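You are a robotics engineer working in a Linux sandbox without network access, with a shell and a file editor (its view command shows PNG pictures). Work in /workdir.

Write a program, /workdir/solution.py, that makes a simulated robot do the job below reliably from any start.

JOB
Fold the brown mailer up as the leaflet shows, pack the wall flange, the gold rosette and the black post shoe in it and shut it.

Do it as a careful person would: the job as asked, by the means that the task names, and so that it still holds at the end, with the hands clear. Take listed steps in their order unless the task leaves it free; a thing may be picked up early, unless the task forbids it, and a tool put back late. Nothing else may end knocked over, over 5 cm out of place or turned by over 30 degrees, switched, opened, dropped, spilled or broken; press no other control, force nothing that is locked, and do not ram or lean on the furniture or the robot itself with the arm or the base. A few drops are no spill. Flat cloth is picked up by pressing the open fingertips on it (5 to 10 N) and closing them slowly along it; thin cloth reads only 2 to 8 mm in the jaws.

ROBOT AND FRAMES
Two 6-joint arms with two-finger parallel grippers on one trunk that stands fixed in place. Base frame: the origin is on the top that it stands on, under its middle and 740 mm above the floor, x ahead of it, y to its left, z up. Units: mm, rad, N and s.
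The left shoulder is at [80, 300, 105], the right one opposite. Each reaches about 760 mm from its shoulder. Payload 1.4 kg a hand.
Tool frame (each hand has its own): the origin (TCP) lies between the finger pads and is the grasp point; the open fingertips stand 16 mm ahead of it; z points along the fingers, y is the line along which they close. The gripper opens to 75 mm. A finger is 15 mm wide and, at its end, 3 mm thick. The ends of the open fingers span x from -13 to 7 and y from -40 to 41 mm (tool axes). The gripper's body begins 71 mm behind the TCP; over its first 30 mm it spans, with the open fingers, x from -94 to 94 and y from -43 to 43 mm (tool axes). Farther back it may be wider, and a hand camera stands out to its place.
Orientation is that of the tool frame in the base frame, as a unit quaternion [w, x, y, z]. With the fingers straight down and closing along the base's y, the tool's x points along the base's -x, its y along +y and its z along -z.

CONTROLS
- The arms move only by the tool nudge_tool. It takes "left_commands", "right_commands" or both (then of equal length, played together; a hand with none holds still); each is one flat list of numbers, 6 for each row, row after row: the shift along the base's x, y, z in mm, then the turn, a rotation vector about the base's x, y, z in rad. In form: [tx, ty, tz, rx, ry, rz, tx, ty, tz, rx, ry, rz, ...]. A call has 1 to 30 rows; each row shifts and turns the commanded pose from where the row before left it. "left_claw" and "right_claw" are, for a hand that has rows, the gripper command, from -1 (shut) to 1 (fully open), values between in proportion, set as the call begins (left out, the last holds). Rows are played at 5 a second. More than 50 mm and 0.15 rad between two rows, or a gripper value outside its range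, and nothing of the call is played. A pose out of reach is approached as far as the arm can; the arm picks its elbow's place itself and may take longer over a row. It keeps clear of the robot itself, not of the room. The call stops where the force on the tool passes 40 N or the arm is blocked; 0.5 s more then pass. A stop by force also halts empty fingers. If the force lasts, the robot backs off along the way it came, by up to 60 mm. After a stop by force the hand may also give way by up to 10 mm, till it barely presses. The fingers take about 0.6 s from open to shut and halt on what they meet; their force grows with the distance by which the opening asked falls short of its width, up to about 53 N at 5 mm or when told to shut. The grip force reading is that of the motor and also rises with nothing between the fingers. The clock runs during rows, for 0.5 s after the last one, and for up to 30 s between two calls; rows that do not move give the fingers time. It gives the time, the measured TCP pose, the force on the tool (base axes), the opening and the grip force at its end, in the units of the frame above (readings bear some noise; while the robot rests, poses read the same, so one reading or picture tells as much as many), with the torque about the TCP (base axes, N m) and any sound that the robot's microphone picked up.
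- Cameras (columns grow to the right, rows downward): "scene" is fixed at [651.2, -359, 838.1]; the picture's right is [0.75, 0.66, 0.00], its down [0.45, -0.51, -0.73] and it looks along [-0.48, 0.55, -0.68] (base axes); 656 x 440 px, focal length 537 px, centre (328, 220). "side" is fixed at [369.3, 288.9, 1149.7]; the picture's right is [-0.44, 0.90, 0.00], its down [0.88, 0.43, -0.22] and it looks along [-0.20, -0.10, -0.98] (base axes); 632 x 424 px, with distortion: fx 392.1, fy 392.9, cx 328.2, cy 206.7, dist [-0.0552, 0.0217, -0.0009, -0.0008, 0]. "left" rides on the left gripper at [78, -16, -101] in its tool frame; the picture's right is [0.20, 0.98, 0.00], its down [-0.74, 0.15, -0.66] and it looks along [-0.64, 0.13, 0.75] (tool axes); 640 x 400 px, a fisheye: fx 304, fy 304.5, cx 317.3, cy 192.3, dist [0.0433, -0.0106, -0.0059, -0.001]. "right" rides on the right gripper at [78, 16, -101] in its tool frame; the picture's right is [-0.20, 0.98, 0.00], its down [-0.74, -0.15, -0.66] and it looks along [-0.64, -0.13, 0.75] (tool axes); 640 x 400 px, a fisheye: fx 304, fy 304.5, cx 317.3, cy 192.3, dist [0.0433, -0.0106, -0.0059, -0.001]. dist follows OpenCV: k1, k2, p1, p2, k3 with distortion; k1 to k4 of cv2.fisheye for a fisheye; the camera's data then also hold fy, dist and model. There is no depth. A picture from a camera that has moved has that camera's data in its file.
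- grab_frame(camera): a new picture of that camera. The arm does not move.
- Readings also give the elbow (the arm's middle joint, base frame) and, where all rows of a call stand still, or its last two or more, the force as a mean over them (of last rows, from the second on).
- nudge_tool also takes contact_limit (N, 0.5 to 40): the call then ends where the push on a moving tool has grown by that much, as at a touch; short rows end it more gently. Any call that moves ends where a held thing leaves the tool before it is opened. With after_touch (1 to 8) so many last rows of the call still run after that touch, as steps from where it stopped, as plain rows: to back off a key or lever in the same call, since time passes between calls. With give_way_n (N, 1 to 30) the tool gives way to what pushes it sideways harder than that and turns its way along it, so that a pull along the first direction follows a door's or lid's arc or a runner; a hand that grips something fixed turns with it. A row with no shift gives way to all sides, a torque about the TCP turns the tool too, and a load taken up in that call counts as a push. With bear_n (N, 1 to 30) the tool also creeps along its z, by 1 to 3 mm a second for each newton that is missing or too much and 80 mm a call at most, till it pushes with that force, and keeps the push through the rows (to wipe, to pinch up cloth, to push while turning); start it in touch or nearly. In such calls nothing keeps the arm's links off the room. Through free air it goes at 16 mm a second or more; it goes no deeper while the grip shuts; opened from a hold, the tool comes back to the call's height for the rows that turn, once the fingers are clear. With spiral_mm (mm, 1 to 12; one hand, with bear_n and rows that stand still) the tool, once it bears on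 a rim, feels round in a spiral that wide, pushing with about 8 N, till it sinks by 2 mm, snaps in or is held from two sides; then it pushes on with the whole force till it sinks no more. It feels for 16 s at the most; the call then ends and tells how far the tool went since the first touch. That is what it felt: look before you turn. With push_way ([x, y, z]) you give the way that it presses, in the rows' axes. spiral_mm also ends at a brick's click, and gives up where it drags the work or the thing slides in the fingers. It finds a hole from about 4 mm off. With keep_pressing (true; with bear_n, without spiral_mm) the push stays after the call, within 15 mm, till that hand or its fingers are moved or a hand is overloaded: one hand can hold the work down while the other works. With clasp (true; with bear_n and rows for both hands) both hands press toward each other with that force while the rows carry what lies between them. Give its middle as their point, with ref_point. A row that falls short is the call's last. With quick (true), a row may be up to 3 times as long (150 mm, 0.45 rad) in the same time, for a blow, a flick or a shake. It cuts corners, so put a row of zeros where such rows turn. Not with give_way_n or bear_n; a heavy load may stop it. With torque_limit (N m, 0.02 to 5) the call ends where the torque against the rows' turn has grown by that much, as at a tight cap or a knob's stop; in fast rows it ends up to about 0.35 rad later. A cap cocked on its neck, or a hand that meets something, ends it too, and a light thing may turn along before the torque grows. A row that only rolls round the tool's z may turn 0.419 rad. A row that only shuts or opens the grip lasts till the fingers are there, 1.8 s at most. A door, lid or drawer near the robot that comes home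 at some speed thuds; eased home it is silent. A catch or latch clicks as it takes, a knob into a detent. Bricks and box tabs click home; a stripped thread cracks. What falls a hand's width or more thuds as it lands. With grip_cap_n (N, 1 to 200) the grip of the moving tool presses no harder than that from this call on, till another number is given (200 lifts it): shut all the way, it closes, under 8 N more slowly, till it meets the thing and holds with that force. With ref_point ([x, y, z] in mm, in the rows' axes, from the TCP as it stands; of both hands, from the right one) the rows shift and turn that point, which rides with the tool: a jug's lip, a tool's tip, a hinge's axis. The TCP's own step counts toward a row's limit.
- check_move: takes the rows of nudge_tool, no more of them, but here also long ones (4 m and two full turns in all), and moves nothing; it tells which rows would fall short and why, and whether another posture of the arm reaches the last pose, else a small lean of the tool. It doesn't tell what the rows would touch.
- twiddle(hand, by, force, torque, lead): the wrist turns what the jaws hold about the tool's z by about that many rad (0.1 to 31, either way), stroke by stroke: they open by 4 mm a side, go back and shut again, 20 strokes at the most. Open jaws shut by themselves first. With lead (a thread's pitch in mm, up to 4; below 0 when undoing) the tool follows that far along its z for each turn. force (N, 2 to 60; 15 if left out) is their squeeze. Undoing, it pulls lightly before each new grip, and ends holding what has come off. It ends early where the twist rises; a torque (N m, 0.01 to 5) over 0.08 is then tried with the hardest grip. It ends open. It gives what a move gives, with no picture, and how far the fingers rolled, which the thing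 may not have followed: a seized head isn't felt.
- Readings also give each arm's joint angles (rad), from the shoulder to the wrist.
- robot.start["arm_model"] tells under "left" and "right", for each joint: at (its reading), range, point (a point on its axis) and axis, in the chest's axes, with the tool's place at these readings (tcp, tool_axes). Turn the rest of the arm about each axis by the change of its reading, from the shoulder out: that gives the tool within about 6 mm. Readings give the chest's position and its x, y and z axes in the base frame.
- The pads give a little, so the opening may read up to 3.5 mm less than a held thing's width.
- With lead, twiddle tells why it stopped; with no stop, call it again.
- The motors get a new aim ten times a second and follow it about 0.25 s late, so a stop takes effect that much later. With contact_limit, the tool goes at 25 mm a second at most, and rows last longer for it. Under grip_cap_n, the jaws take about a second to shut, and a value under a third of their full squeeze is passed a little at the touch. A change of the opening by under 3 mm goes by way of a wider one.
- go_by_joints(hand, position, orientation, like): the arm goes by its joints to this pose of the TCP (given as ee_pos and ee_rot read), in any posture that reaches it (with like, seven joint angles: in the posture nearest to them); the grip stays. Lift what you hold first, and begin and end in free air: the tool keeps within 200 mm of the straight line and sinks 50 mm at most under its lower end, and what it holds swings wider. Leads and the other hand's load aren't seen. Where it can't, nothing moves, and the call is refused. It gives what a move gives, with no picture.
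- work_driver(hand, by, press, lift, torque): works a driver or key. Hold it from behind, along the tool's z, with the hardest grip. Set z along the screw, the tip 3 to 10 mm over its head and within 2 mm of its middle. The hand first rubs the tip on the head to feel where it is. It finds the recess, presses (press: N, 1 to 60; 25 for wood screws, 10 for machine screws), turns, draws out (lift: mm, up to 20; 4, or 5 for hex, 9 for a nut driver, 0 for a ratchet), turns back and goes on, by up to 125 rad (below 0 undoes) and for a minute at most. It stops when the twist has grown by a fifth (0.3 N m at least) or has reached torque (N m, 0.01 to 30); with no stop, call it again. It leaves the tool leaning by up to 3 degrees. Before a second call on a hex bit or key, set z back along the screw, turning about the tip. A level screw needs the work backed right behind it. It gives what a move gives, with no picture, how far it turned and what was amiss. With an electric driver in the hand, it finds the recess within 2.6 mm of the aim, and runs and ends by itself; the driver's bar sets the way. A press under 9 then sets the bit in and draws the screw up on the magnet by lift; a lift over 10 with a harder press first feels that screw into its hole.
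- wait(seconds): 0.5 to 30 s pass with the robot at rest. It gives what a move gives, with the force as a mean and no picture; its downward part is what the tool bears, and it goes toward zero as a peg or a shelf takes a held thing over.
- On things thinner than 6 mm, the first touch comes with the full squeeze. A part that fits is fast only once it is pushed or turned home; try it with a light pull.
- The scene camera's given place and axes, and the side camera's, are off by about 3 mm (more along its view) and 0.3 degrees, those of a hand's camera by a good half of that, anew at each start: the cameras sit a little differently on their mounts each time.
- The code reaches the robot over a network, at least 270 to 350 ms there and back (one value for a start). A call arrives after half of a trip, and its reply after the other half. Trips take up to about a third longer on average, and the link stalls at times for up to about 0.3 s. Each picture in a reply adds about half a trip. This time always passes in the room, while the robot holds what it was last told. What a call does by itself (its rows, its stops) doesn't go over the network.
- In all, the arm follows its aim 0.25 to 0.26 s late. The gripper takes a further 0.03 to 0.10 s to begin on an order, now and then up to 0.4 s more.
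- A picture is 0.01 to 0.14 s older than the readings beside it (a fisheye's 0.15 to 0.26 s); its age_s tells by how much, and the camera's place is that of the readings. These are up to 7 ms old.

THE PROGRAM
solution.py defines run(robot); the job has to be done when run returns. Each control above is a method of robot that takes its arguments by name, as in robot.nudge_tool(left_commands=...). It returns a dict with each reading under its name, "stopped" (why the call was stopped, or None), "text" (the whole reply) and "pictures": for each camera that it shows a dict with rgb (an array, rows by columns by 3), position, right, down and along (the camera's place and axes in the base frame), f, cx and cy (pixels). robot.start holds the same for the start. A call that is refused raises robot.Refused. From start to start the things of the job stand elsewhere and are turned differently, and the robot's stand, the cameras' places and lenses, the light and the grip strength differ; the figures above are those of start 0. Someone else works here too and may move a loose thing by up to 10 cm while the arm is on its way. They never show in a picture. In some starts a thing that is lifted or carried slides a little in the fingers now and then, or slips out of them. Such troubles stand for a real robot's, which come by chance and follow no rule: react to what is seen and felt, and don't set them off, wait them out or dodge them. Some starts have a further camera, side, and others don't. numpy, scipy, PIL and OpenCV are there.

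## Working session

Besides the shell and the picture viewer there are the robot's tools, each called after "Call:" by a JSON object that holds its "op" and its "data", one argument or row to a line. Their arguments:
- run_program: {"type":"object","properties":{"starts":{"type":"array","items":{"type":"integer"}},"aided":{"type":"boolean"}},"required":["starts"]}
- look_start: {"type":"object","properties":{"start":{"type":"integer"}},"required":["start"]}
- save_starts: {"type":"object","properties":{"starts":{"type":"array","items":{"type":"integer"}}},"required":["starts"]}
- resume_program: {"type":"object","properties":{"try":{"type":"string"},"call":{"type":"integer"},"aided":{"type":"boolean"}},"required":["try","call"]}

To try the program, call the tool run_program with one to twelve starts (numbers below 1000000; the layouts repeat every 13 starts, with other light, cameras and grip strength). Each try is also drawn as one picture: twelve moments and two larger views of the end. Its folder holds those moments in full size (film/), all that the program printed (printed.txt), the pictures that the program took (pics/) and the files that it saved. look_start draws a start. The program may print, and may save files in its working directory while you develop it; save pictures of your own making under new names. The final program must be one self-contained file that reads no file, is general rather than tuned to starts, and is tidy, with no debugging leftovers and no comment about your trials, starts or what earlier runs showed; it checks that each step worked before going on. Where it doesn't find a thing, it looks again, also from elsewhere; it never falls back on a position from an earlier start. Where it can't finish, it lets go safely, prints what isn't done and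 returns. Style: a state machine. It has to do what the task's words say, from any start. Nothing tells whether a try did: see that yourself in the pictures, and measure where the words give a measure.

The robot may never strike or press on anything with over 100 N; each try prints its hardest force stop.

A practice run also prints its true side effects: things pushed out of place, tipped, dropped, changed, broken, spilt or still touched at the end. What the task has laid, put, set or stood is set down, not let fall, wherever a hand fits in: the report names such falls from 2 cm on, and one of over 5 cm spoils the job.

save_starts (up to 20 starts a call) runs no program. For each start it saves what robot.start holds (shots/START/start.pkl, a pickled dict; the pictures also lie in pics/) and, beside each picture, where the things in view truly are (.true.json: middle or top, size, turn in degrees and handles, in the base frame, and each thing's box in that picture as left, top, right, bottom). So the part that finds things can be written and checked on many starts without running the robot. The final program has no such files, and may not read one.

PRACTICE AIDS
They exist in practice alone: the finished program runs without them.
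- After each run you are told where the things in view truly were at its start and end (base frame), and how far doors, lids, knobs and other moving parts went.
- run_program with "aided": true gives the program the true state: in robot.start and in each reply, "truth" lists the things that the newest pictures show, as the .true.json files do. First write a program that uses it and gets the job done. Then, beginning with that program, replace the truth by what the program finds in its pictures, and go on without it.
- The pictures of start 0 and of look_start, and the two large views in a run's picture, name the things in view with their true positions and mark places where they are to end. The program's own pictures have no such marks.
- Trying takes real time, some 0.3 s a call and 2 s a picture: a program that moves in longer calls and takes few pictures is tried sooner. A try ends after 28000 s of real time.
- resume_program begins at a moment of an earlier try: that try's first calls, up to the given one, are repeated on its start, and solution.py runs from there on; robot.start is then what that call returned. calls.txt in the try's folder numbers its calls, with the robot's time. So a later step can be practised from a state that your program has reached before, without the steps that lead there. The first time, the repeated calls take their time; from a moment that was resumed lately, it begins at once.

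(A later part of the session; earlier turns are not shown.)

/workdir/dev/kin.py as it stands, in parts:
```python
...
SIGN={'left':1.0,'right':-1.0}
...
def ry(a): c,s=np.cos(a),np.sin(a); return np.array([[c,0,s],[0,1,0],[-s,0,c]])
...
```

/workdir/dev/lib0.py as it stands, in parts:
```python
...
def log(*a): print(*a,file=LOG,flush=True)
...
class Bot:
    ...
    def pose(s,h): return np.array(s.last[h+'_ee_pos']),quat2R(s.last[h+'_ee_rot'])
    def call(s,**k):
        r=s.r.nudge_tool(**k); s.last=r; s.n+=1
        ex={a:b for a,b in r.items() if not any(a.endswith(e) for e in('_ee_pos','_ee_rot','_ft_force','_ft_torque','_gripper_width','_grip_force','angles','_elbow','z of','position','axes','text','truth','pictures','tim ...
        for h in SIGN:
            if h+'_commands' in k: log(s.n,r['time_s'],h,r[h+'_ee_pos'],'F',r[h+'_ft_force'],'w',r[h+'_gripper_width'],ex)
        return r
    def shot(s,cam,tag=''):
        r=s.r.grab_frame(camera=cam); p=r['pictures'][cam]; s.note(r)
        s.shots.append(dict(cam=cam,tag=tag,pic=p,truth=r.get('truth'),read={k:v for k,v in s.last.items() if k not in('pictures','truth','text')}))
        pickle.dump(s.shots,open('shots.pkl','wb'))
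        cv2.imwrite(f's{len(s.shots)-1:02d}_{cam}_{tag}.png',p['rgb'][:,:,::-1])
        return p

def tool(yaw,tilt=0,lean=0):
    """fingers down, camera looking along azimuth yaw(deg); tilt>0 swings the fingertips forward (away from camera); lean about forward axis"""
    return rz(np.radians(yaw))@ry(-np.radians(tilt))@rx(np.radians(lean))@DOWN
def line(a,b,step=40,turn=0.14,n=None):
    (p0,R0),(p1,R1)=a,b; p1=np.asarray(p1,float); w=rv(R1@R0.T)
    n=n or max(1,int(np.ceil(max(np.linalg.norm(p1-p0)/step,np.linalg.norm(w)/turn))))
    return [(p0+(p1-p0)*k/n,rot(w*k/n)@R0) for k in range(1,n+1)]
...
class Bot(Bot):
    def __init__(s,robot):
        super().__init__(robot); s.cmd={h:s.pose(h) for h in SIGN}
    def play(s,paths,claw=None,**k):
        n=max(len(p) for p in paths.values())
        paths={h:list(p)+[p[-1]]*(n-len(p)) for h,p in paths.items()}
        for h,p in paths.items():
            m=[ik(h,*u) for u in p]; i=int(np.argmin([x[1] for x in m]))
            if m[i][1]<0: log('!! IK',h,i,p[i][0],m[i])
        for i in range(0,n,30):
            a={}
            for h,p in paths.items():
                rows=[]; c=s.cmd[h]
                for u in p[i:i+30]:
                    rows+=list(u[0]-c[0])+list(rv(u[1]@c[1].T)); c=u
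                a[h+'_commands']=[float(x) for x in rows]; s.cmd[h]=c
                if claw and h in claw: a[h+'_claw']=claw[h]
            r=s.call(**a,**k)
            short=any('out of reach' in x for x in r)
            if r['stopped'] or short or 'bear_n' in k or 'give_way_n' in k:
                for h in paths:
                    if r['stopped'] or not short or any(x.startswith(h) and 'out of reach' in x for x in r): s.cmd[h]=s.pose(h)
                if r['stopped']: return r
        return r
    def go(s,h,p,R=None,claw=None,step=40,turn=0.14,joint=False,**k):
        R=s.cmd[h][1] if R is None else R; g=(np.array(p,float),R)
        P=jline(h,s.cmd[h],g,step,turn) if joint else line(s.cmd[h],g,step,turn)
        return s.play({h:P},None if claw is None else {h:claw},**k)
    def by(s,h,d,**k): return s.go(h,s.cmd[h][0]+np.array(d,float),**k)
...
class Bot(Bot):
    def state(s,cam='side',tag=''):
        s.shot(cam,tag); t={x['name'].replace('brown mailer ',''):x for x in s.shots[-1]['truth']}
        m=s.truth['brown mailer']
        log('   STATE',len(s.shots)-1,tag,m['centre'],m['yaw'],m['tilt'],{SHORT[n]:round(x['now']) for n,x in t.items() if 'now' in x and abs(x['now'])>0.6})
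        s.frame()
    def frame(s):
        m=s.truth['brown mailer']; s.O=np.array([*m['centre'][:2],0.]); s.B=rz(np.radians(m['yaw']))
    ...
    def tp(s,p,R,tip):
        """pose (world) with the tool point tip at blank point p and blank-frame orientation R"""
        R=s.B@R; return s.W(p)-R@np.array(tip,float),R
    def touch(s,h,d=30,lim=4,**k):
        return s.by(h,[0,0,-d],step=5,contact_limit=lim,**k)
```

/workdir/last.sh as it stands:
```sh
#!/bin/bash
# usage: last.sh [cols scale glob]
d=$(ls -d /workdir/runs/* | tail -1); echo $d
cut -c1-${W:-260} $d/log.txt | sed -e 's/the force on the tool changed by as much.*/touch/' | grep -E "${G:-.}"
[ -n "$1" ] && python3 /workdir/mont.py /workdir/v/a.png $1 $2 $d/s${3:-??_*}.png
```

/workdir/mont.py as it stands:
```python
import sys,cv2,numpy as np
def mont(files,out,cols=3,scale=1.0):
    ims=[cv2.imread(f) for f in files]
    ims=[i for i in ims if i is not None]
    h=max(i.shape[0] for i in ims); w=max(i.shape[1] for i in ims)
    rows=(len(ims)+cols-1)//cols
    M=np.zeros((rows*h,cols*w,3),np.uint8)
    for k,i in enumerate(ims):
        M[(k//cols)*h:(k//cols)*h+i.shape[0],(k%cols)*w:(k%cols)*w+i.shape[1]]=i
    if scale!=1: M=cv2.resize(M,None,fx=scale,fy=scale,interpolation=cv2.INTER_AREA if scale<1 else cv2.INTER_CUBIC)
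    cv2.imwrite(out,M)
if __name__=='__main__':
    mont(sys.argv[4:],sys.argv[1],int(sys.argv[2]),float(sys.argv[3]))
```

Call:
{"op": "run_program", "data": {
  "starts": [12],
  "aided": true
}}

```text
start 12: the program ran to its end; ended at 81 s after 60 calls; force stops 0; side effects: none; picture: runs/007_start12/film.png
truly, at the start (base frame, mm): brown mailer middle [132.0, -75.0, 2.0], turned -97.0 degrees; wall flange middle [171.0, -455.0, 24.0], turned -122.0 degrees; brown mailer inside top [136.0, -76.0, 3.0], turned -97.0 degrees; gold rosette middle [243.0, -500.0, 24.0], turned -122.0 degrees; black post shoe middle [315.0, -545.0, 23.0], turned -122.0 degrees; order board middle [243.0, -500.0, 8.0], turned -122.0 degrees; brown mailer left lid wing middle [326.0, 16.0, 2.0], turned to 0.0 degrees (shut 90.0, open 0.0); brown mailer left inner wall middle [157.0, 134.0, 2.0], turned to 0.0 degrees (shut 90.0, open 0.0); brown mailer left back ear middle [236.0, 33.0, 2.0], turned to 0.0 degrees (shut 90.0, open 0.0); brown mailer left wall top middle [152.0, 96.0, 2.0], turned to 0.0 degrees (shut 90.0, open 0.0); brown mailer left outer wall middle [148.0, 58.0, 2.0], turned to -0.0 degrees (shut 90.0, open 0.0); brown mailer right inner wall middle [108.0, -285.0, 2.0], turned to 0.0 degrees (shut 90.0, open 0.0); brown mailer right wall top middle [112.0, -247.0, 2.0], turned to 0.0 degrees (shut 90.0, open 0.0); brown mailer lid middle [314.0, -97.0, 2.0], turned to -0.0 degrees (shut 90.0, open 0.0); brown mailer tuck flap middle [400.0, -107.0, 2.0], turned to -0.0 degrees (shut 90.0, open 0.0); leaflet middle [540.0, -106.0, 133.0], turned -89.0 degrees
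truly, at the end (base frame, mm): brown mailer middle [130.0, -153.0, 2.0], turned -90.0 degrees; wall flange middle [168.0, -469.0, 24.0], turned -119.0 degrees; brown mailer inside top [134.0, -153.0, 3.0], turned -90.0 degrees; gold rosette middle [242.0, -510.0, 24.0], turned -119.0 degrees; black post shoe middle [317.0, -551.0, 23.0], turned -118.0 degrees; brown mailer left outer wall middle [130.0, -19.0, 2.0], turned to 0.0 degrees (shut 90.0, open 0.0); brown mailer left inner wall middle [129.0, 59.0, 2.0], turned to -0.0 degrees (shut 90.0, open 0.0); brown mailer back wall middle [223.0, -152.0, 2.0], turned to -0.0 degrees (shut 90.0, open 0.0); brown mailer left back ear middle [220.0, -32.0, 2.0], turned to 0.0 degrees (shut 90.0, open 0.0); brown mailer left wall top middle [130.0, 20.0, 2.0], turned to 0.0 degrees (shut 90.0, open 0.0); brown mailer front wall middle [39.0, -153.0, 2.0], turned to 0.0 degrees (shut 90.0, open 0.0); brown mailer left front ear middle [39.0, -33.0, 2.0], turned to 0.0 degrees (shut 90.0, open 0.0); brown mailer left lid wing middle [312.0, -38.0, 2.0], turned to 0.0 degrees (shut 90.0, open 0.0); brown mailer lid middle [313.0, -152.0, 2.0], turned to 0.0 degrees (shut 90.0, open 0.0); brown mailer right outer wall middle [131.0, -287.0, 2.0], turned to 0.0 degrees (shut 90.0, open 0.0); brown mailer right back ear middle [222.0, -272.0, 2.0], turned to 0.0 degrees (shut 90.0, open 0.0)
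truly, parts that move: brown mailer left lid wing turns from 90 (shut) to 0 (open) degrees: 0 at the start, 0 to 0 on the way, 0 at the end; brown mailer left inner wall turns from 90 (shut) to 0 (open) degrees: 0 at the start, 0 to 0 on the way, -0 at the end; brown mailer left back ear turns from 90 (shut) to 0 (open) degrees: 0 at the start, 0 to 0 on the way, 0 at the end; brown mailer left wall top turns from 90 (shut) to 0 (open) degrees: 0 at the start, 0 to 0 on the way, 0 at the end; brown mailer left outer wall turns from 90 (shut) to 0 (open) degrees: -0 at the start, -0 to -0 on the way, 0 at the end; brown mailer right inner wall turns from 90 (shut) to 0 (open) degrees: 0 at the start, 0 to 0 on the way, 0 at the end; brown mailer right wall top turns from 90 (shut) to 0 (open) degrees: 0 at the start, 0 to 0 on the way, -0 at the end; brown mailer lid turns from 90 (shut) to 0 (open) degrees: -0 at the start, -0 to -0 on the way, 0 at the end
```

```bash
cd /workdir; ./last.sh 3 0.7 '??_left*'
```

```text
/workdir/runs/007_start12
1 4.7 right [139.2, -96.2, 75.9] F [2.0, 1.5, 0.7] w 74.9 {}
2 6.0 right [138.8, -94.1, 29.5] F [0.1, 0.9, 1.1] w 74.9 {}
3 7.6 right [138.7, -95.6, 22.5] F [-0.5, 2.3, -0.2] w 74.9 {'stopped': "stopped in row 4 (right hand): touch
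4 8.7 right [137.8, -95.0, 20.2] F [2.8, -4.6, 24.0] w 74.6 {}
== lean 0
5 11.3 left [155.9, 135.9, 60.9] F [1.2, -1.3, 0.3] w 75.0 {}
6 12.4 left [155.4, 135.1, 32.8] F [0.4, -0.4, 0.8] w 75.0 {}
7 14.2 left [154.6, 135.9, 20.5] F [-0.3, 0.6, -1.2] w 75.0 {'stopped': "stopped in row 5 (left hand): touch
z0 1.4702764163222604
8 16.3 left [151.6, 123.7, 20.5] F [-0.2, 1.4, -0.4] w 75.0 {}
9 18.2 left [150.6, 111.1, 20.1] F [0.4, 2.2, 2.6] w 75.0 {}
10 20.2 left [152.1, 106.9, 24.3] F [0.1, 0.5, -1.5] w 75.0 {}
   STATE 2  [133.0, -97.0, 2.0] -94.0 0 {}
11 24.1 left [146.4, 90.1, 33.6] F [0.1, 0.7, -0.8] w 75.0 {}
   STATE 4  [133.0, -97.0, 2.0] -94.0 0 {}
12 27.1 left [151.1, 130.4, 51.9] F [0.5, -1.4, -0.2] w 75.0 {}
   STATE 5  [133.0, -97.0, 2.0] -94.0 0 {}
== lean 15
13 29.0 left [147.8, 122.5, 60.9] F [0.6, -1.6, 1.5] w 75.0 {}
14 30.1 left [148.7, 121.2, 34.7] F [-0.5, 0.2, 1.9] w 75.0 {}
15 31.7 left [148.0, 122.0, 26.6] F [-0.6, 0.3, 0.3] w 75.0 {'stopped': "stopped in row 4 (left hand): touch
z0 1.432648358708871
16 34.0 left [144.3, 114.8, 24.7] F [-0.5, 3.5, 1.8] w 75.0 {}
17 35.9 left [144.7, 109.3, 23.8] F [0.3, 6.4, 6.0] w 75.0 {}
18 37.9 left [140.8, 98.0, 28.2] F [0.6, 0.5, -0.1] w 75.0 {}
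   STATE 8  [132.0, -108.0, 2.0] -93.0 0 {}
19 41.1 left [139.6, 78.9, 41.1] F [0.4, -0.5, 0.6] w 75.0 {}
   STATE 10  [132.0, -108.0, 2.0] -93.0 0 {}
20 44.2 left [142.2, 118.1, 59.4] F [1.3, -2.2, 0.1] w 75.0 {}
   STATE 11  [132.0, -108.0, 2.0] -93.0 0 {}
== lean 35
21 46.3 left [141.5, 116.3, 73.7] F [-0.6, -0.6, 1.0] w 75.0 {}
22 47.4 left [140.5, 117.3, 45.3] F [0.5, 0.4, 0.3] w 75.0 {}
23 49.1 left [139.7, 117.6, 35.5] F [0.0, -0.4, 1.6] w 75.0 {'stopped': "stopped in row 4 (left hand): touch
z0 0.8463757677610388
24 51.2 left [139.5, 102.5, 36.0] F [-0.6, 1.4, -0.8] w 75.0 {}
25 53.1 left [138.4, 89.2, 36.4] F [0.1, 1.6, -0.5] w 75.0 {}
26 55.1 left [139.6, 88.6, 40.4] F [-0.4, -1.1, -1.5] w 75.0 {}
   STATE 14  [133.0, -131.0, 2.0] -89.0 0 {}
27 59.1 left [125.8, 66.7, 50.9] F [-0.2, 0.0, -0.3] w 75.0 {}
   STATE 16  [133.0, -131.0, 2.0] -89.0 0 {}
28 62.1 left [126.9, 107.2, 67.6] F [-0.4, -0.5, -0.5] w 75.0 {}
   STATE 17  [133.0, -131.0, 2.0] -89.0 0 {}
== lean 55
29 64.2 left [126.9, 107.7, 79.8] F [-0.2, -0.9, 1.6] w 75.0 {}
30 65.2 left [126.7, 108.2, 51.7] F [-0.5, -1.2, 1.1] w 75.0 {}
31 67.0 left [125.4, 107.8, 40.8] F [1.2, 0.4, -0.3] w 75.0 {'stopped': "stopped in row 4 (left hand): touch
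z0 0.81856625529376
32 69.1 left [126.6, 93.6, 41.2] F [-1.8, 3.1, 2.2] w 75.0 {}
33 71.0 left [127.4, 79.6, 42.2] F [-0.9, 3.4, 3.5] w 74.9 {}
34 73.2 left [127.4, 78.6, 46.1] F [-1.8, -0.3, -1.4] w 75.0 {}
   STATE 20  [130.0, -153.0, 2.0] -90.0 0 {}
35 77.0 left [127.7, 57.1, 56.5] F [-0.5, 1.3, -0.4] w 75.0 {}
   STATE 22  [130.0, -153.0, 2.0] -90.0 0 {}
36 80.1 left [129.3, 98.8, 71.9] F [0.3, -0.5, -0.6] w 75.0 {}
   STATE 23  [130.0, -153.0, 2.0] -90.0 0 {}
```

View /workdir/v/a.png

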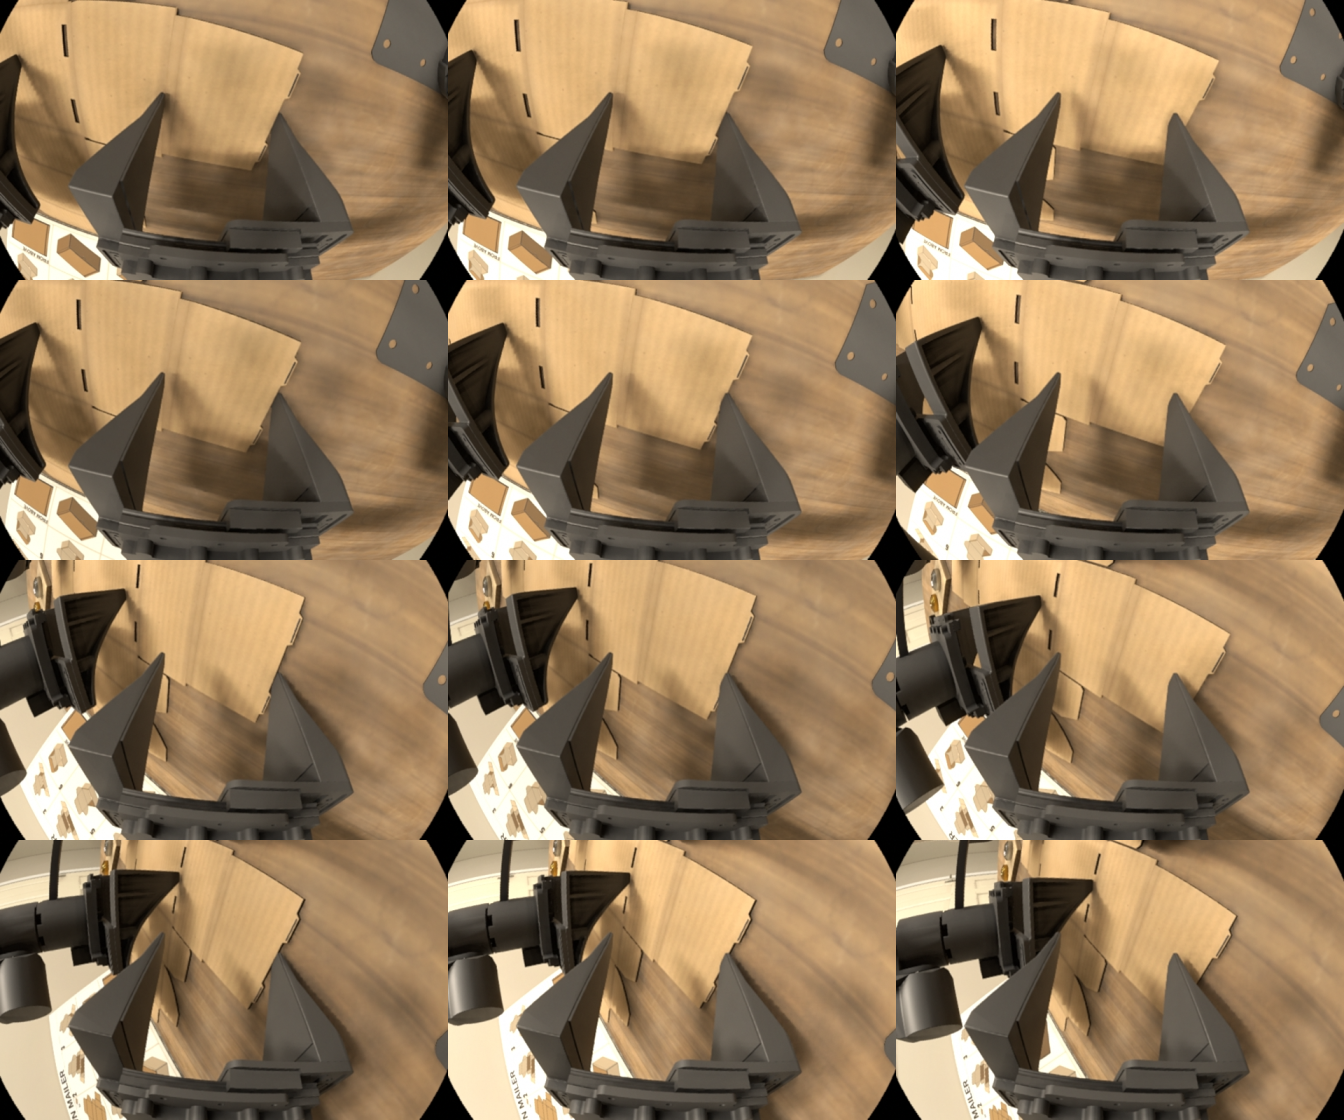

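```bash
cd /workdir/dev; python3 - <<'E'
s=open('lib0.py').read()
s=s.replace("""        for h in SIGN:
            if h+'_commands' in k: log(s.n,r['time_s'],h,r[h+'_ee_pos'],'F',r[h+'_ft_force'],'w',r[h+'_gripper_width'],ex)""","""        ex={a:b for a,b in ex.items() if 'mean force' not in a and not a.startswith('stopped in')}
        log(s.n,*[f"{h[0].upper()}{np.array(r[h+'_ee_pos'])} F{np.array(r[h+'_ft_force']).round().astype(int)} w{r[h+'_gripper_width']:.0f}" for h in SIGN],ex or '')""")
s=s.replace("""        n=max(len(p) for p in paths.values())
""","""        n=max(len(p) for p in paths.values())
        paths=dict(paths)
        for h in s.hold:
            if h not in paths: paths[h]=[s.cmd[h]]
        moving=[h for h in paths if h not in s.hold or len(paths[h])>1]
""")
s=s.replace("""                for h in paths:
                    if r['stopped']""","""                for h in moving:
                    if r['stopped']""")
s=s.replace("s.cmd={h:s.pose(h) for h in SIGN}","s.cmd={h:s.pose(h) for h in SIGN}; s.hold=set()")
open('lib0.py','w').write(s)
E
cat > ../solution.py <<'E'
import sys; sys.path.insert(0,'/workdir/dev')
from lib0 import *
def run(robot):
    b=Bot(robot); b.frame()
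    L,R='left','right'
    b.go(R,*b.tp([20,10,60],tool(120),[0,0,16]),joint=True)
    b.go(R,*b.tp([20,10,12],tool(120),[0,0,16])); b.touch(R); 
    b.by(R,[0,0,-20])
    b.by(L,[0,10,0]); b.by(L,[0,-10,0])
    b.play({R:[b.cmd[R]]*5},bear_n=18,keep_pressing=True)
    for lean in (15,40):
        log('== lean',lean)
        T=tool(90,0,0); T=ry(np.radians(-lean))@T; tip=[-3,37.5,16]
        b.go(L,*b.tp([-247,0,40],T,tip),joint=True)
        b.go(L,*b.tp([-247,0,12],T,tip)); b.touch(L)
        z0=(b.cmd[L][0]+b.cmd[L][1]@tip)[2]; log('z0',z0)
        b.go(L,*b.tp([-232,0,z0+1],T,tip),step=3)
        b.go(L,*b.tp([-225,0,z0+1],T,tip),step=3); b.shot(L,'push')
        b.go(L,*b.tp([-225,0,z0+7],T,tip),step=2); b.shot(L,'up1'); b.state()
        b.go(L,*b.tp([-225,0,z0+18],T,tip),step=3); b.shot(L,'up2'); b.state()
        b.go(L,*b.tp([-260,0,z0+35],T,tip),step=10); b.state()
E
```

```text
(no output)
```

Call:
{"op": "run_program", "data": {
  "starts": [12],
  "aided": true
}}

```text
start 12: the program ran to its end; ended at 47 s after 35 calls; force stops 0; side effects: fittings box is still touched; picture: runs/008_start12/film.png
truly, at the start (base frame, mm): brown mailer middle [132.0, -75.0, 2.0], turned -97.0 degrees; wall flange middle [171.0, -455.0, 24.0], turned -122.0 degrees; brown mailer inside top [136.0, -76.0, 3.0], turned -97.0 degrees; gold rosette middle [243.0, -500.0, 24.0], turned -122.0 degrees; black post shoe middle [315.0, -545.0, 23.0], turned -122.0 degrees; order board middle [243.0, -500.0, 8.0], turned -122.0 degrees; brown mailer left lid wing middle [326.0, 16.0, 2.0], turned to 0.0 degrees (shut 90.0, open 0.0); brown mailer left inner wall middle [157.0, 134.0, 2.0], turned to 0.0 degrees (shut 90.0, open 0.0); brown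 mailer left back ear middle [236.0, 33.0, 2.0], turned to 0.0 degrees (shut 90.0, open 0.0); brown mailer left wall top middle [152.0, 96.0, 2.0], turned to 0.0 degrees (shut 90.0, open 0.0); brown mailer left outer wall middle [148.0, 58.0, 2.0], turned to -0.0 degrees (shut 90.0, open 0.0); brown mailer right inner wall middle [108.0, -285.0, 2.0], turned to 0.0 degrees (shut 90.0, open 0.0); brown mailer right wall top middle [112.0, -247.0, 2.0], turned to 0.0 degrees (shut 90.0, open 0.0); brown mailer lid middle [314.0, -97.0, 2.0], turned to -0.0 degrees (shut 90.0, open 0.0); brown mailer tuck flap middle [400.0, -107.0, 2.0], turned to -0.0 degrees (shut 90.0, open 0.0); leaflet middle [540.0, -106.0, 133.0], turned -89.0 degrees
truly, at the end (base frame, mm): brown mailer middle [132.0, -75.0, 2.0], turned -97.0 degrees; wall flange middle [171.0, -455.0, 24.0], turned -122.0 degrees; brown mailer inside top [136.0, -76.0, 3.0], turned -97.0 degrees; gold rosette middle [243.0, -500.0, 24.0], turned -122.0 degrees; black post shoe middle [315.0, -545.0, 23.0], turned -122.0 degrees; brown mailer left inner wall middle [157.0, 134.0, 3.0], turned to 1.0 degrees (shut 90.0, open 0.0); brown mailer back wall middle [224.0, -86.0, 2.0], turned to 0.0 degrees (shut 90.0, open 0.0); brown mailer left wall top middle [152.0, 96.0, 2.0], turned to 0.8 degrees (shut 90.0, open 0.0); brown mailer front wall middle [41.0, -65.0, 2.0], turned to 0.0 degrees (shut 90.0, open 0.0); brown mailer right outer wall middle [116.0, -208.0, 2.0], turned to 0.0 degrees (shut 90.0, open 0.0); brown mailer left outer wall middle [148.0, 58.0, 2.0], turned to 0.0 degrees (shut 90.0, open 0.0); brown mailer right back ear middle [208.0, -205.0, 2.0], turned to 0.0 degrees (shut 90.0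, open 0.0); brown mailer right front ear middle [28.0, -184.0, 2.0], turned to 0.0 degrees (shut 90.0, open 0.0); brown mailer right wall top middle [112.0, -247.0, 2.0], turned to -0.0 degrees (shut 90.0, open 0.0); brown mailer left back ear middle [236.0, 34.0, 2.0], turned to 0.0 degrees (shut 90.0, open 0.0); brown mailer left front ear middle [56.0, 55.0, 2.0], turned to 0.0 degrees (shut 90.0, open 0.0)
truly, parts that move: brown mailer left lid wing turns from 90 (shut) to 0 (open) degrees: 0 at the start, 0 to 0 on the way, 0 at the end; brown mailer left inner wall turns from 90 (shut) to 0 (open) degrees: 0 at the start, 0 to 1.8 on the way, 1 at the end; brown mailer left back ear turns from 90 (shut) to 0 (open) degrees: 0 at the start, 0 to 0 on the way, 0 at the end; brown mailer left wall top turns from 90 (shut) to 0 (open) degrees: 0 at the start, 0 to 2 on the way, 0.8 at the end; brown mailer left outer wall turns from 90 (shut) to 0 (open) degrees: -0 at the start, -0 to 3.2 on the way, 0 at the end; brown mailer right inner wall turns from 90 (shut) to 0 (open) degrees: 0 at the start, 0 to 0 on the way, 0 at the end; brown mailer right wall top turns from 90 (shut) to 0 (open) degrees: 0 at the start, 0 to 0 on the way, -0 at the end; brown mailer lid turns from 90 (shut) to 0 (open) degrees: -0 at the start, -0 to -0 on the way, -0 at the end
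```

```bash
cd /workdir; ./last.sh 3 0.7 '??_left*'
```

```text
/workdir/runs/008_start12
1 L[398.2 296.1 112.2] F[0 0 0] w75 R[139.8 -96.4  75.8] F[1 0 1] w75 
2 L[398.2 296.  112.2] F[0 0 0] w75 R[139.1 -94.5  29.9] F[0 0 1] w75 
3 L[398.2 296.  112.2] F[0 0 0] w75 R[138.6 -96.4  22.6] F[-1  1  0] w75 {'stopped': "stopped in row 4 (right hand): touch
4 L[398.2 296.  112.2] F[1 0 0] w75 R[138.  -95.7  21.2] F[ 3 -4 19] w75 
5 L[398.1 305.1 112.3] F[-1 -1 -1] w75 R[137.9 -95.8  21.2] F[ 3 -2 17] w75 
6 L[398.  296.8 111.6] F[1 0 2] w75 R[137.9 -95.8  21.2] F[ 2 -2 17] w75 
7 L[397.6 297.  111.8] F[2 0 1] w75 R[137.9 -95.7  20.9] F[ 2 -4 20] w75 {'right_still pressing with': 18}
== lean 15
8 L[156.3 137.9  64.8] F[1 0 1] w75 R[137.9 -95.7  20.9] F[ 4 -3 20] w75 {'right_still pressing with': 18}
9 L[155.6 139.   38.2] F[ 0 -1  1] w75 R[137.9 -95.7  20.9] F[ 3 -3 19] w75 {'right_still pressing with': 18}
10 L[155.5 139.1  25.9] F[0 1 0] w75 R[137.9 -95.7  20.9] F[ 2 -2 20] w75 {'stopped': "stopped in row 4 (left hand): touch
z0 0.9608140608140587
11 L[152.2 132.7  25. ] F[0 2 2] w75 R[137.8 -95.7  20.9] F[ 2 -3 20] w75 {'right_still pressing with': 18}
12 L[151.6 131.5  24.1] F[1 4 2] w75 R[137.8 -95.7  20.9] F[ 3 -3 19] w75 {'right_still pressing with': 18}
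13 L[151.8 131.4  25.9] F[1 4 0] w75 R[137.8 -95.7  20.9] F[ 2 -3 20] w75 {'right_still pressing with': 18}
   STATE 2  [132.0, -75.0, 2.0] -97.0 0 {'Lo': 1}
14 L[151.4 131.1  37.2] F[ 0  4 -1] w75 R[137.8 -95.7  20.8] F[ 3 -4 18] w75 {'right_still pressing with': 18}
   STATE 4  [132.0, -75.0, 2.0] -97.0 0 {'Li': 2, 'Lt': 2, 'Lo': 3}
15 L[156.4 151.9  58.3] F[ 0  0 -1] w75 R[137.7 -95.6  20.8] F[ 3 -3 19] w75 {'right_still pressing with': 18}
   STATE 5  [132.0, -75.0, 2.0] -97.0 0 {'Li': 1, 'Lt': 1}
== lean 40
16 L[156.3 151.4  76.4] F[-1  0  0] w75 R[137.7 -95.6  20.8] F[ 2 -3 18] w75 {'right_still pressing with': 18}
17 L[155.6 150.6  48. ] F[2 1 1] w75 R[137.7 -95.6  20.8] F[ 3 -3 19] w75 {'right_still pressing with': 18}
18 L[155.6 151.2  35.6] F[1 1 0] w75 R[137.7 -95.6  20.7] F[ 2 -3 18] w75 {'stopped': "stopped in row 5 (left hand): touch
z0 -0.8818564556936721
19 L[157.2 146.3  34.6] F[ 2 10 10] w75 R[137.7 -95.6  20.7] F[ 2 -3 19] w75 {'right_still pressing with': 18}
20 L[157.  144.6  34.4] F[ 1 15 14] w75 R[137.7 -95.6  20.7] F[ 3 -3 19] w75 {'right_still pressing with': 18}
21 L[156.9 144.4  34.6] F[3 7 4] w75 R[137.6 -95.6  20.7] F[ 3 -3 19] w75 {'right_still pressing with': 18}
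   STATE 8  [132.0, -75.0, 2.0] -97.0 0 {'Li': 1, 'Lt': 1}
22 L[156.7 144.2  41.3] F[1 4 0] w75 R[137.6 -95.6  20.7] F[ 3 -4 19] w75 {'right_still pressing with': 18}
   STATE 10  [132.0, -75.0, 2.0] -97.0 0 {'Li': 1, 'Lt': 1, 'Lo': 2}
23 L[159.3 164.4  69.4] F[ 0 -1  0] w75 R[137.6 -95.6  20.7] F[ 3 -2 18] w75 {'right_still pressing with': 18}
   STATE 11  [132.0, -75.0, 2.0] -97.0 0 {'Li': 1, 'Lt': 1}
```

```bash
cd /workdir/dev; cat > ../solution.py <<'E'
import sys; sys.path.insert(0,'/workdir/dev')
from lib0 import *
def run(robot):
    b=Bot(robot); b.frame()
    L,R='left','right'
    b.go(R,*b.tp([60,10,60],tool(120),[0,0,16]),joint=True)
    b.go(R,*b.tp([60,10,12],tool(120),[0,0,16])); b.touch(R); 
    b.play({R:[b.cmd[R]]*8},bear_n=18,keep_pressing=True)
    lean=20
    T=tool(90,0,0); T=ry(np.radians(-lean))@T; tip=[-3,37.5,16]
    b.go(L,*b.tp([-247,0,40],T,tip),joint=True)
    b.go(L,*b.tp([-247,0,12],T,tip)); b.touch(L)
    z0=(b.cmd[L][0]+b.cmd[L][1]@tip)[2]; log('z0',z0)
    b.go(L,*b.tp([-226,0,z0+2],T,tip),step=3)
    def arc(a0,a1,r):
        P=[b.tp([-98-r*np.cos(a),0,z0+2+r*np.sin(a)],T,tip) for a in np.radians(np.linspace(a0,a1,10))]
        b.play({L:P})
    arc(0,15,128); b.state(); arc(15,35,125); b.state(); b.shot(L,'35')
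    b.go(L,*b.tp([-240,0,80],T,tip)); b.state(); b.shot(L,'rel')
    b.r.wait(seconds=10); b.state()
E
```

```text
(no output)
```

Call:
{"op": "run_program", "data": {
  "starts": [12],
  "aided": true
}}

```text
start 12: the program ran to its end; ended at 40 s after 18 calls; force stops 0; side effects: fittings box is still touched; picture: runs/009_start12/film.png
truly, at the start (base frame, mm): brown mailer middle [132.0, -75.0, 2.0], turned -97.0 degrees; wall flange middle [171.0, -455.0, 24.0], turned -122.0 degrees; brown mailer inside top [136.0, -76.0, 3.0], turned -97.0 degrees; gold rosette middle [243.0, -500.0, 24.0], turned -122.0 degrees; black post shoe middle [315.0, -545.0, 23.0], turned -122.0 degrees; order board middle [243.0, -500.0, 8.0], turned -122.0 degrees; brown mailer left lid wing middle [326.0, 16.0, 2.0], turned to 0.0 degrees (shut 90.0, open 0.0); brown mailer left inner wall middle [157.0, 134.0, 2.0], turned to 0.0 degrees (shut 90.0, open 0.0); brown mailer left back ear middle [236.0, 33.0, 2.0], turned to 0.0 degrees (shut 90.0, open 0.0); brown mailer left wall top middle [152.0, 96.0, 2.0], turned to 0.0 degrees (shut 90.0, open 0.0); brown mailer left outer wall middle [148.0, 58.0, 2.0], turned to -0.0 degrees (shut 90.0, open 0.0); brown mailer right inner wall middle [108.0, -285.0, 2.0], turned to 0.0 degrees (shut 90.0, open 0.0); brown mailer right wall top middle [112.0, -247.0, 2.0], turned to 0.0 degrees (shut 90.0, open 0.0); brown mailer lid middle [314.0, -97.0, 2.0], turned to -0.0 degrees (shut 90.0, open 0.0); brown mailer tuck flap middle [400.0, -107.0, 2.0], turned to -0.0 degrees (shut 90.0, open 0.0); leaflet middle [540.0, -106.0, 133.0], turned -89.0 degrees
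truly, at the end (base frame, mm): brown mailer middle [132.0, -75.0, 2.0], turned -97.0 degrees; wall flange middle [171.0, -455.0, 24.0], turned -122.0 degrees; brown mailer inside top [136.0, -76.0, 3.0], turned -97.0 degrees; gold rosette middle [243.0, -500.0, 24.0], turned -122.0 degrees; black post shoe middle [315.0, -545.0, 23.0], turned -122.0 degrees; brown mailer right outer wall middle [116.0, -208.0, 2.0], turned to 0.0 degrees (shut 90.0, open 0.0); brown mailer back wall middle [224.0, -86.0, 2.0], turned to 0.0 degrees (shut 90.0, open 0.0); brown mailer right back ear middle [208.0, -205.0, 2.0], turned to 0.0 degrees (shut 90.0, open 0.0); brown mailer left inner wall middle [157.0, 135.0, 3.0], turned to -0.0 degrees (shut 90.0, open 0.0); brown mailer left wall top middle [152.0, 97.0, 2.0], turned to -0.0 degrees (shut 90.0, open 0.0); brown mailer front wall middle [41.0, -64.0, 2.0], turned to 0.0 degrees (shut 90.0, open 0.0); brown mailer right wall top middle [112.0, -247.0, 2.0], turned to -0.0 degrees (shut 90.0, open 0.0); brown mailer right front ear middle [28.0, -184.0, 2.0], turned to 0.0 degrees (shut 90.0, open 0.0); brown mailer left outer wall middle [148.0, 58.0, 2.0], turned to 0.6 degrees (shut 90.0, open 0.0); brown mailer right inner wall middle [107.0, -285.0, 2.0], turned to -0.0 degrees (shut 90.0, open 0.0); brown mailer left front ear middle [56.0, 55.0, 2.0], turned to 0.0 degrees (shut 90.0, open 0.0)
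truly, parts that move: brown mailer left lid wing turns from 90 (shut) to 0 (open) degrees: 0 at the start, 0 to 0 on the way, 0 at the end; brown mailer left inner wall turns from 90 (shut) to 0 (open) degrees: 0 at the start, 0 to 0 on the way, -0 at the end; brown mailer left back ear turns from 90 (shut) to 0 (open) degrees: 0 at the start, 0 to 0 on the way, 0 at the end; brown mailer left wall top turns from 90 (shut) to 0 (open) degrees: 0 at the start, 0 to 0 on the way, -0 at the end; brown mailer left outer wall turns from 90 (shut) to 0 (open) degrees: -0 at the start, -0 to 0.6 on the way, 0.6 at the end; brown mailer right inner wall turns from 90 (shut) to 0 (open) degrees: 0 at the start, 0 to 0 on the way, -0 at the end; brown mailer right wall top turns from 90 (shut) to 0 (open) degrees: 0 at the start, 0 to 0 on the way, -0 at the end; brown mailer lid turns from 90 (shut) to 0 (open) degrees: -0 at the start, -0 to -0 on the way, 0 at the end
```

```bash
cd /workdir; W=150 ./last.sh 3 0.7
```

```text
/workdir/runs/009_start12
1 L[398.2 295.9 112.2] F[-1  0  0] w75 R[ 134.  -135.3   77. ] F[1 1 1] w75 
2 L[398.2 296.  112.2] F[0 0 0] w75 R[ 134.7 -134.3   29.6] F[0 1 1] w75 
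3 L[398.2 296.  112.2] F[0 0 0] w75 R[ 133.6 -135.    21.9] F[-1  1  0] w75 {'stopped': "stopped in row 4 (right hand): the force on the tool changed 
4 L[398.2 296.  112.2] F[1 0 0] w75 R[ 133.3 -134.6   20.4] F[ 3 -3 18] w74 {'right_still pressing with': 18}
5 L[155.3 142.4  67. ] F[2 0 1] w75 R[ 133.2 -134.5   20.4] F[ 4 -4 18] w74 {'right_still pressing with': 18}
6 L[155.  141.7  39.9] F[0 0 2] w75 R[ 133.2 -134.5   20.4] F[ 3 -4 19] w74 {'right_still pressing with': 18}
7 L[154.5 142.2  28.2] F[ 0  1 -1] w75 R[ 133.2 -134.5   20.4] F[ 2 -4 19] w74 {'stopped': "stopped in row 4 (left hand): the force on the tool change
z0 0.4220988362030589
8 L[153.  133.5  26.8] F[0 6 0] w75 R[ 133.2 -134.5   20.3] F[ 2 -3 19] w74 {'right_still pressing with': 18}
9 L[154.8 116.5  61.4] F[ 1  0 -1] w75 R[ 133.2 -134.5   20.3] F[ 2 -4 19] w74 {'right_still pressing with': 18}
   STATE 0  [132.0, -75.0, 2.0] -97.0 0 {}
10 L[149.6  91.8 102.3] F[ 0  1 -1] w75 R[ 133.2 -134.5   20.3] F[ 2 -3 18] w74 {'right_still pressing with': 18}
   STATE 1  [132.0, -75.0, 2.0] -97.0 0 {}
11 L[157.2 129.9 107.7] F[ 0 -2  0] w75 R[ 133.1 -134.4   20.3] F[ 2 -3 19] w74 {'right_still pressing with': 18}
   STATE 3  [132.0, -75.0, 2.0] -97.0 0 {}
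   STATE 5  [132.0, -75.0, 2.0] -97.0 0 {}
```

View /workdir/v/a.png

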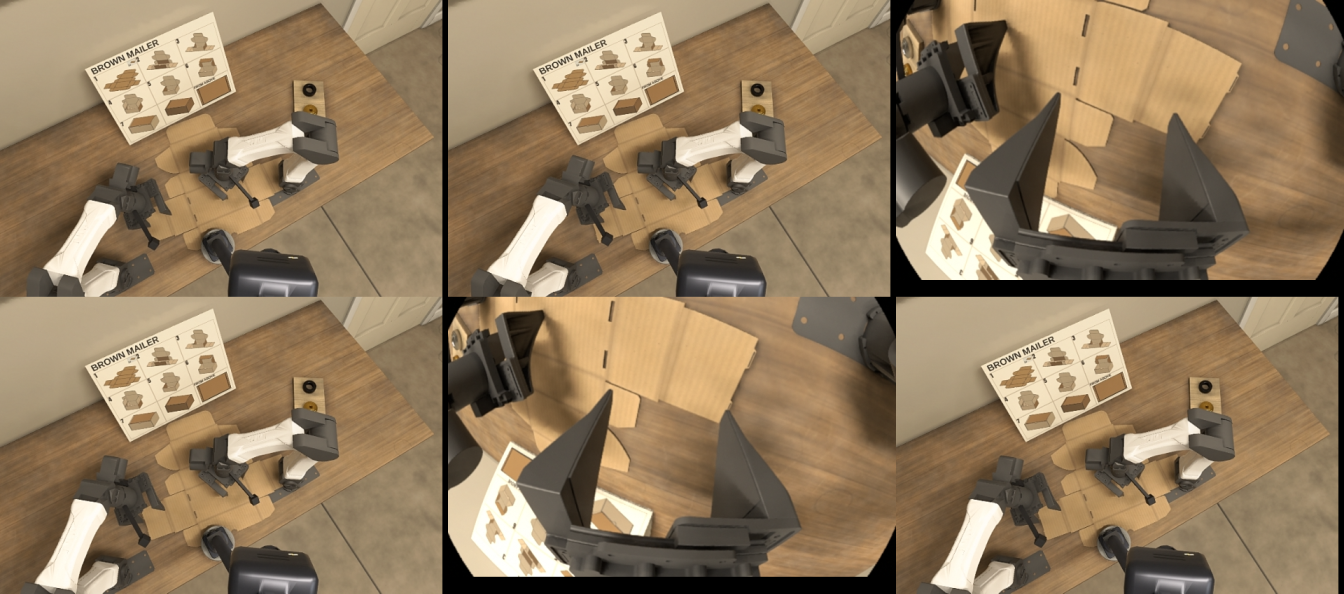

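```bash
cd /workdir/dev; cat > ../solution.py <<'E'
import sys; sys.path.insert(0,'/workdir/dev')
from lib0 import *
def run(robot):
    b=Bot(robot); b.frame()
    L,R='left','right'
    b.go(R,*b.tp([60,10,60],tool(120),[0,0,16]),joint=True)
    b.go(R,*b.tp([60,10,12],tool(120),[0,0,16])); b.touch(R); 
    b.play({R:[b.cmd[R]]*8},bear_n=18,keep_pressing=True)
    tip=[-3,37.5,16]
    for lean,dz,push in [(6,-3,22),(6,0,22),(12,-3,22),(12,0,22),(20,-3,22),(20,0,22),(30,0,22),(12,-3,14),(12,-3,32),(12,1.5,22)]:
        log('== lean',lean,dz,push)
        T=ry(np.radians(-lean))@tool(90,0,0)
        b.play({L:line(b.cmd[L],b.tp([-246,0,40],T,tip))+line(b.tp([-246,0,40],T,tip),b.tp([-246,0,8],T,tip),step=12)}); b.touch(L)
        z0=(b.cmd[L][0]+b.cmd[L][1]@tip)[2]; log('z0',z0)
        b.go(L,*b.tp([-246+push,0,z0+dz],T,tip),step=3)
        b.go(L,*b.tp([-246+push,0,z0+22],T,tip),step=3); b.state()
        b.go(L,*b.tp([-270,0,z0+35],T,tip),step=20)
        b.play({L:line(b.cmd[L],b.tp([-230,0,35],T,tip))+line(b.tp([-230,0,35],T,tip),b.tp([-230,0,0],T,tip),step=12)+[b.tp([-230,0,0],T,tip),b.tp([-230,0,30],T,tip)]})
    T=ry(np.radians(-12))@tool(90,0,0)
    b.play({L:line(b.cmd[L],b.tp([-246,0,40],T,tip))+line(b.tp([-246,0,40],T,tip),b.tp([-246,0,8],T,tip),step=12)}); b.touch(L)
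    z0=(b.cmd[L][0]+b.cmd[L][1]@tip)[2]; log('z0',z0)
    b.go(L,*b.tp([-224,0,z0-2],T,tip),step=3)
    def arc(a0,a1,r):
        P=[b.tp([-98-r*np.cos(a),0,z0-2+r*np.sin(a)],T,tip) for a in np.radians(np.linspace(a0,a1,12))]
        b.play({L:P})
    arc(0,15,126); b.state(); arc(15,35,126); b.state(); b.shot(L,'35')
    b.go(L,*b.tp([-240,0,80],T,tip)); b.state(); b.shot(L,'rel')
    b.r.wait(seconds=10); b.state()
E
```

```text
(no output)
```

Call:
{"op": "run_program", "data": {
  "starts": [12],
  "aided": true
}}

```text
start 12: the program ran to its end; ended at 167 s after 87 calls; force stops 0; side effects: fittings box is still touched; picture: runs/010_start12/film.png
truly, at the start (base frame, mm): brown mailer middle [132.0, -75.0, 2.0], turned -97.0 degrees; wall flange middle [171.0, -455.0, 24.0], turned -122.0 degrees; brown mailer inside top [136.0, -76.0, 3.0], turned -97.0 degrees; gold rosette middle [243.0, -500.0, 24.0], turned -122.0 degrees; black post shoe middle [315.0, -545.0, 23.0], turned -122.0 degrees; order board middle [243.0, -500.0, 8.0], turned -122.0 degrees; brown mailer left lid wing middle [326.0, 16.0, 2.0], turned to 0.0 degrees (shut 90.0, open 0.0); brown mailer left inner wall middle [157.0, 134.0, 2.0], turned to 0.0 degrees (shut 90.0, open 0.0); brown mailer left back ear middle [236.0, 33.0, 2.0], turned to 0.0 degrees (shut 90.0, open 0.0); brown mailer left wall top middle [152.0, 96.0, 2.0], turned to 0.0 degrees (shut 90.0, open 0.0); brown mailer left outer wall middle [148.0, 58.0, 2.0], turned to -0.0 degrees (shut 90.0, open 0.0); brown mailer right inner wall middle [108.0, -285.0, 2.0], turned to 0.0 degrees (shut 90.0, open 0.0); brown mailer right wall top middle [112.0, -247.0, 2.0], turned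 to 0.0 degrees (shut 90.0, open 0.0); brown mailer lid middle [314.0, -97.0, 2.0], turned to -0.0 degrees (shut 90.0, open 0.0); brown mailer tuck flap middle [400.0, -107.0, 2.0], turned to -0.0 degrees (shut 90.0, open 0.0); leaflet middle [540.0, -106.0, 133.0], turned -89.0 degrees
truly, at the end (base frame, mm): brown mailer middle [131.0, -74.0, 2.0], turned -97.0 degrees; wall flange middle [171.0, -455.0, 24.0], turned -122.0 degrees; brown mailer inside top [135.0, -75.0, 3.0], turned -97.0 degrees; gold rosette middle [243.0, -500.0, 24.0], turned -122.0 degrees; black post shoe middle [315.0, -545.0, 23.0], turned -122.0 degrees; brown mailer right outer wall middle [116.0, -207.0, 2.0], turned to 0.0 degrees (shut 90.0, open 0.0); brown mailer left inner wall middle [156.0, 135.0, 2.0], turned to 0.0 degrees (shut 90.0, open 0.0); brown mailer back wall middle [223.0, -85.0, 2.0], turned to 0.0 degrees (shut 90.0, open 0.0); brown mailer right back ear middle [207.0, -204.0, 2.0], turned to 0.0 degrees (shut 90.0, open 0.0); brown mailer left wall top middle [152.0, 97.0, 2.0], turned to -0.1 degrees (shut 90.0, open 0.0); brown mailer front wall middle [40.0, -64.0, 2.0], turned to 0.0 degrees (shut 90.0, open 0.0); brown mailer right wall top middle [111.0, -246.0, 2.0], turned to -0.0 degrees (shut 90.0, open 0.0); brown mailer right front ear middle [27.0, -183.0, 2.0], turned to 0.0 degrees (shut 90.0, open 0.0); brown mailer left outer wall middle [147.0, 59.0, 2.0], turned to 0.1 degrees (shut 90.0, open 0.0); brown mailer right inner wall middle [107.0, -284.0, 2.0], turned to -0.0 degrees (shut 90.0, open 0.0); brown mailer left front ear middle [56.0, 56.0, 2.0], turned to 0.0 degrees (shut 90.0, open 0.0)
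truly, parts that move: brown mailer left lid wing turns from 90 (shut) to 0 (open) degrees: 0 at the start, 0 to 0 on the way, 0 at the end; brown mailer left inner wall turns from 90 (shut) to 0 (open) degrees: 0 at the start, 0 to 5.6 on the way, 0 at the end; brown mailer left back ear turns from 90 (shut) to 0 (open) degrees: 0 at the start, 0 to 0 on the way, 0 at the end; brown mailer left wall top turns from 90 (shut) to 0 (open) degrees: 0 at the start, -0.1 to 6 on the way, -0.1 at the end; brown mailer left outer wall turns from 90 (shut) to 0 (open) degrees: -0 at the start, -0 to 4.5 on the way, 0.1 at the end; brown mailer right inner wall turns from 90 (shut) to 0 (open) degrees: 0 at the start, 0 to 0 on the way, -0 at the end; brown mailer right wall top turns from 90 (shut) to 0 (open) degrees: 0 at the start, 0 to 0 on the way, -0 at the end; brown mailer lid turns from 90 (shut) to 0 (open) degrees: -0 at the start, -0 to -0 on the way, -0 at the end
```

```bash
cd /workdir; d=$(ls -d runs/* | tail -1); grep -E -A2 "^z0|==|STATE" $d/log.txt | grep -E "==|STATE|z0|^[0-9]" | sed -e 's/ R\[.*//' | awk '/^z0/{c=3} /==|STATE/{print;next} c>0{print;c--}'; python3 mont.py v/a.png 2 1 $d/s??_left*.png
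```

```text
== lean 6 -3 22
z0 1.408506330885622
7 L[152.7 129.   18.3] F[2 6 6] w75
8 L[151.9 127.1  36.9] F[0 1 0] w75
   STATE 0  [132.0, -75.0, 2.0] -97.0 0 {'Li': 2, 'Lt': 3, 'Lo': 4}
== lean 6 0 22
z0 1.2470174204468947
13 L[153.7 127.6  18.6] F[1 4 2] w75
14 L[153.7 126.4  38.4] F[ 1  4 -1] w75
   STATE 1  [132.0, -75.0, 2.0] -97.0 0 {'Li': 3, 'Lt': 4, 'Lo': 4}
== lean 12 -3 22
z0 1.0312025601280048
19 L[154.8 132.2  21.6] F[2 5 9] w75
20 L[154.3 117.5  43.7] F[0 1 1] w75
   STATE 2  [132.0, -75.0, 2.0] -97.0 0 {'Li': 1, 'Lt': 1}
== lean 12 0 22
z0 1.0065431727519432
25 L[153.8 130.8  22.5] F[0 5 4] w75
26 L[152.9 129.7  39.4] F[ 1  3 -1] w75
   STATE 3  [132.0, -75.0, 2.0] -97.0 0 {'Li': 2, 'Lt': 3, 'Lo': 4}
== lean 20 -3 22
z0 0.6126163222268204
31 L[155.1 136.6  25.6] F[ 2  8 12] w75
32 L[154.4 120.1  47.7] F[-2  0 -1] w75
   STATE 4  [132.0, -75.0, 2.0] -97.0 0 {}
== lean 20 0 22
z0 0.8511318861701902
37 L[154.3 133.9  26.4] F[1 4 2] w75
38 L[155.6 119.5  46.7] F[ 1  0 -1] w75
   STATE 5  [132.0, -75.0, 2.0] -97.0 0 {'Lo': 1}
== lean 30 0 22
z0 0.21320852834112713
43 L[156.1 138.9  31. ] F[ 2 11 14] w75
44 L[155.1 125.2  51.7] F[0 0 0] w75
   STATE 6  [132.0, -75.0, 2.0] -97.0 0 {}
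== lean 12 -3 14
z0 1.0242443646259574
49 L[154.7 132.8  22.4] F[2 4 6] w75
50 L[155.2 124.3  43. ] F[ 0  0 -1] w75
   STATE 7  [132.0, -75.0, 2.0] -97.0 0 {}
== lean 12 -3 32
z0 1.0222756624983305
55 L[151.1 129.2  20.4] F[1 4 5] w75
56 L[151.3 128.1  38.6] F[1 4 0] w75
   STATE 8  [132.0, -75.0, 2.0] -97.0 0 {'Li': 4, 'Lt': 4, 'Lo': 3}
== lean 12 1.5 22
z0 1.5122506096957409
61 L[153.5 130.5  21.9] F[1 5 4] w75
62 L[153.7 130.2  36.5] F[ 1  4 -1] w75
   STATE 9  [132.0, -74.0, 2.0] -97.0 0 {'Li': 2, 'Lt': 2, 'Lo': 4}
z0 1.0439280209772015
67 L[154.5 134.   21.6] F[1 6 8] w75
68 L[151.9 128.   48. ] F[ 1  4 -1] w75
   STATE 10  [131.0, -74.0, 2.0] -97.0 0 {'Li': 6, 'Lt': 6, 'Lo': 4}
   STATE 11  [131.0, -74.0, 2.0] -97.0 0 {}
   STATE 13  [131.0, -74.0, 2.0] -97.0 0 {}
   STATE 15  [131.0, -74.0, 2.0] -97.0 0 {}
```

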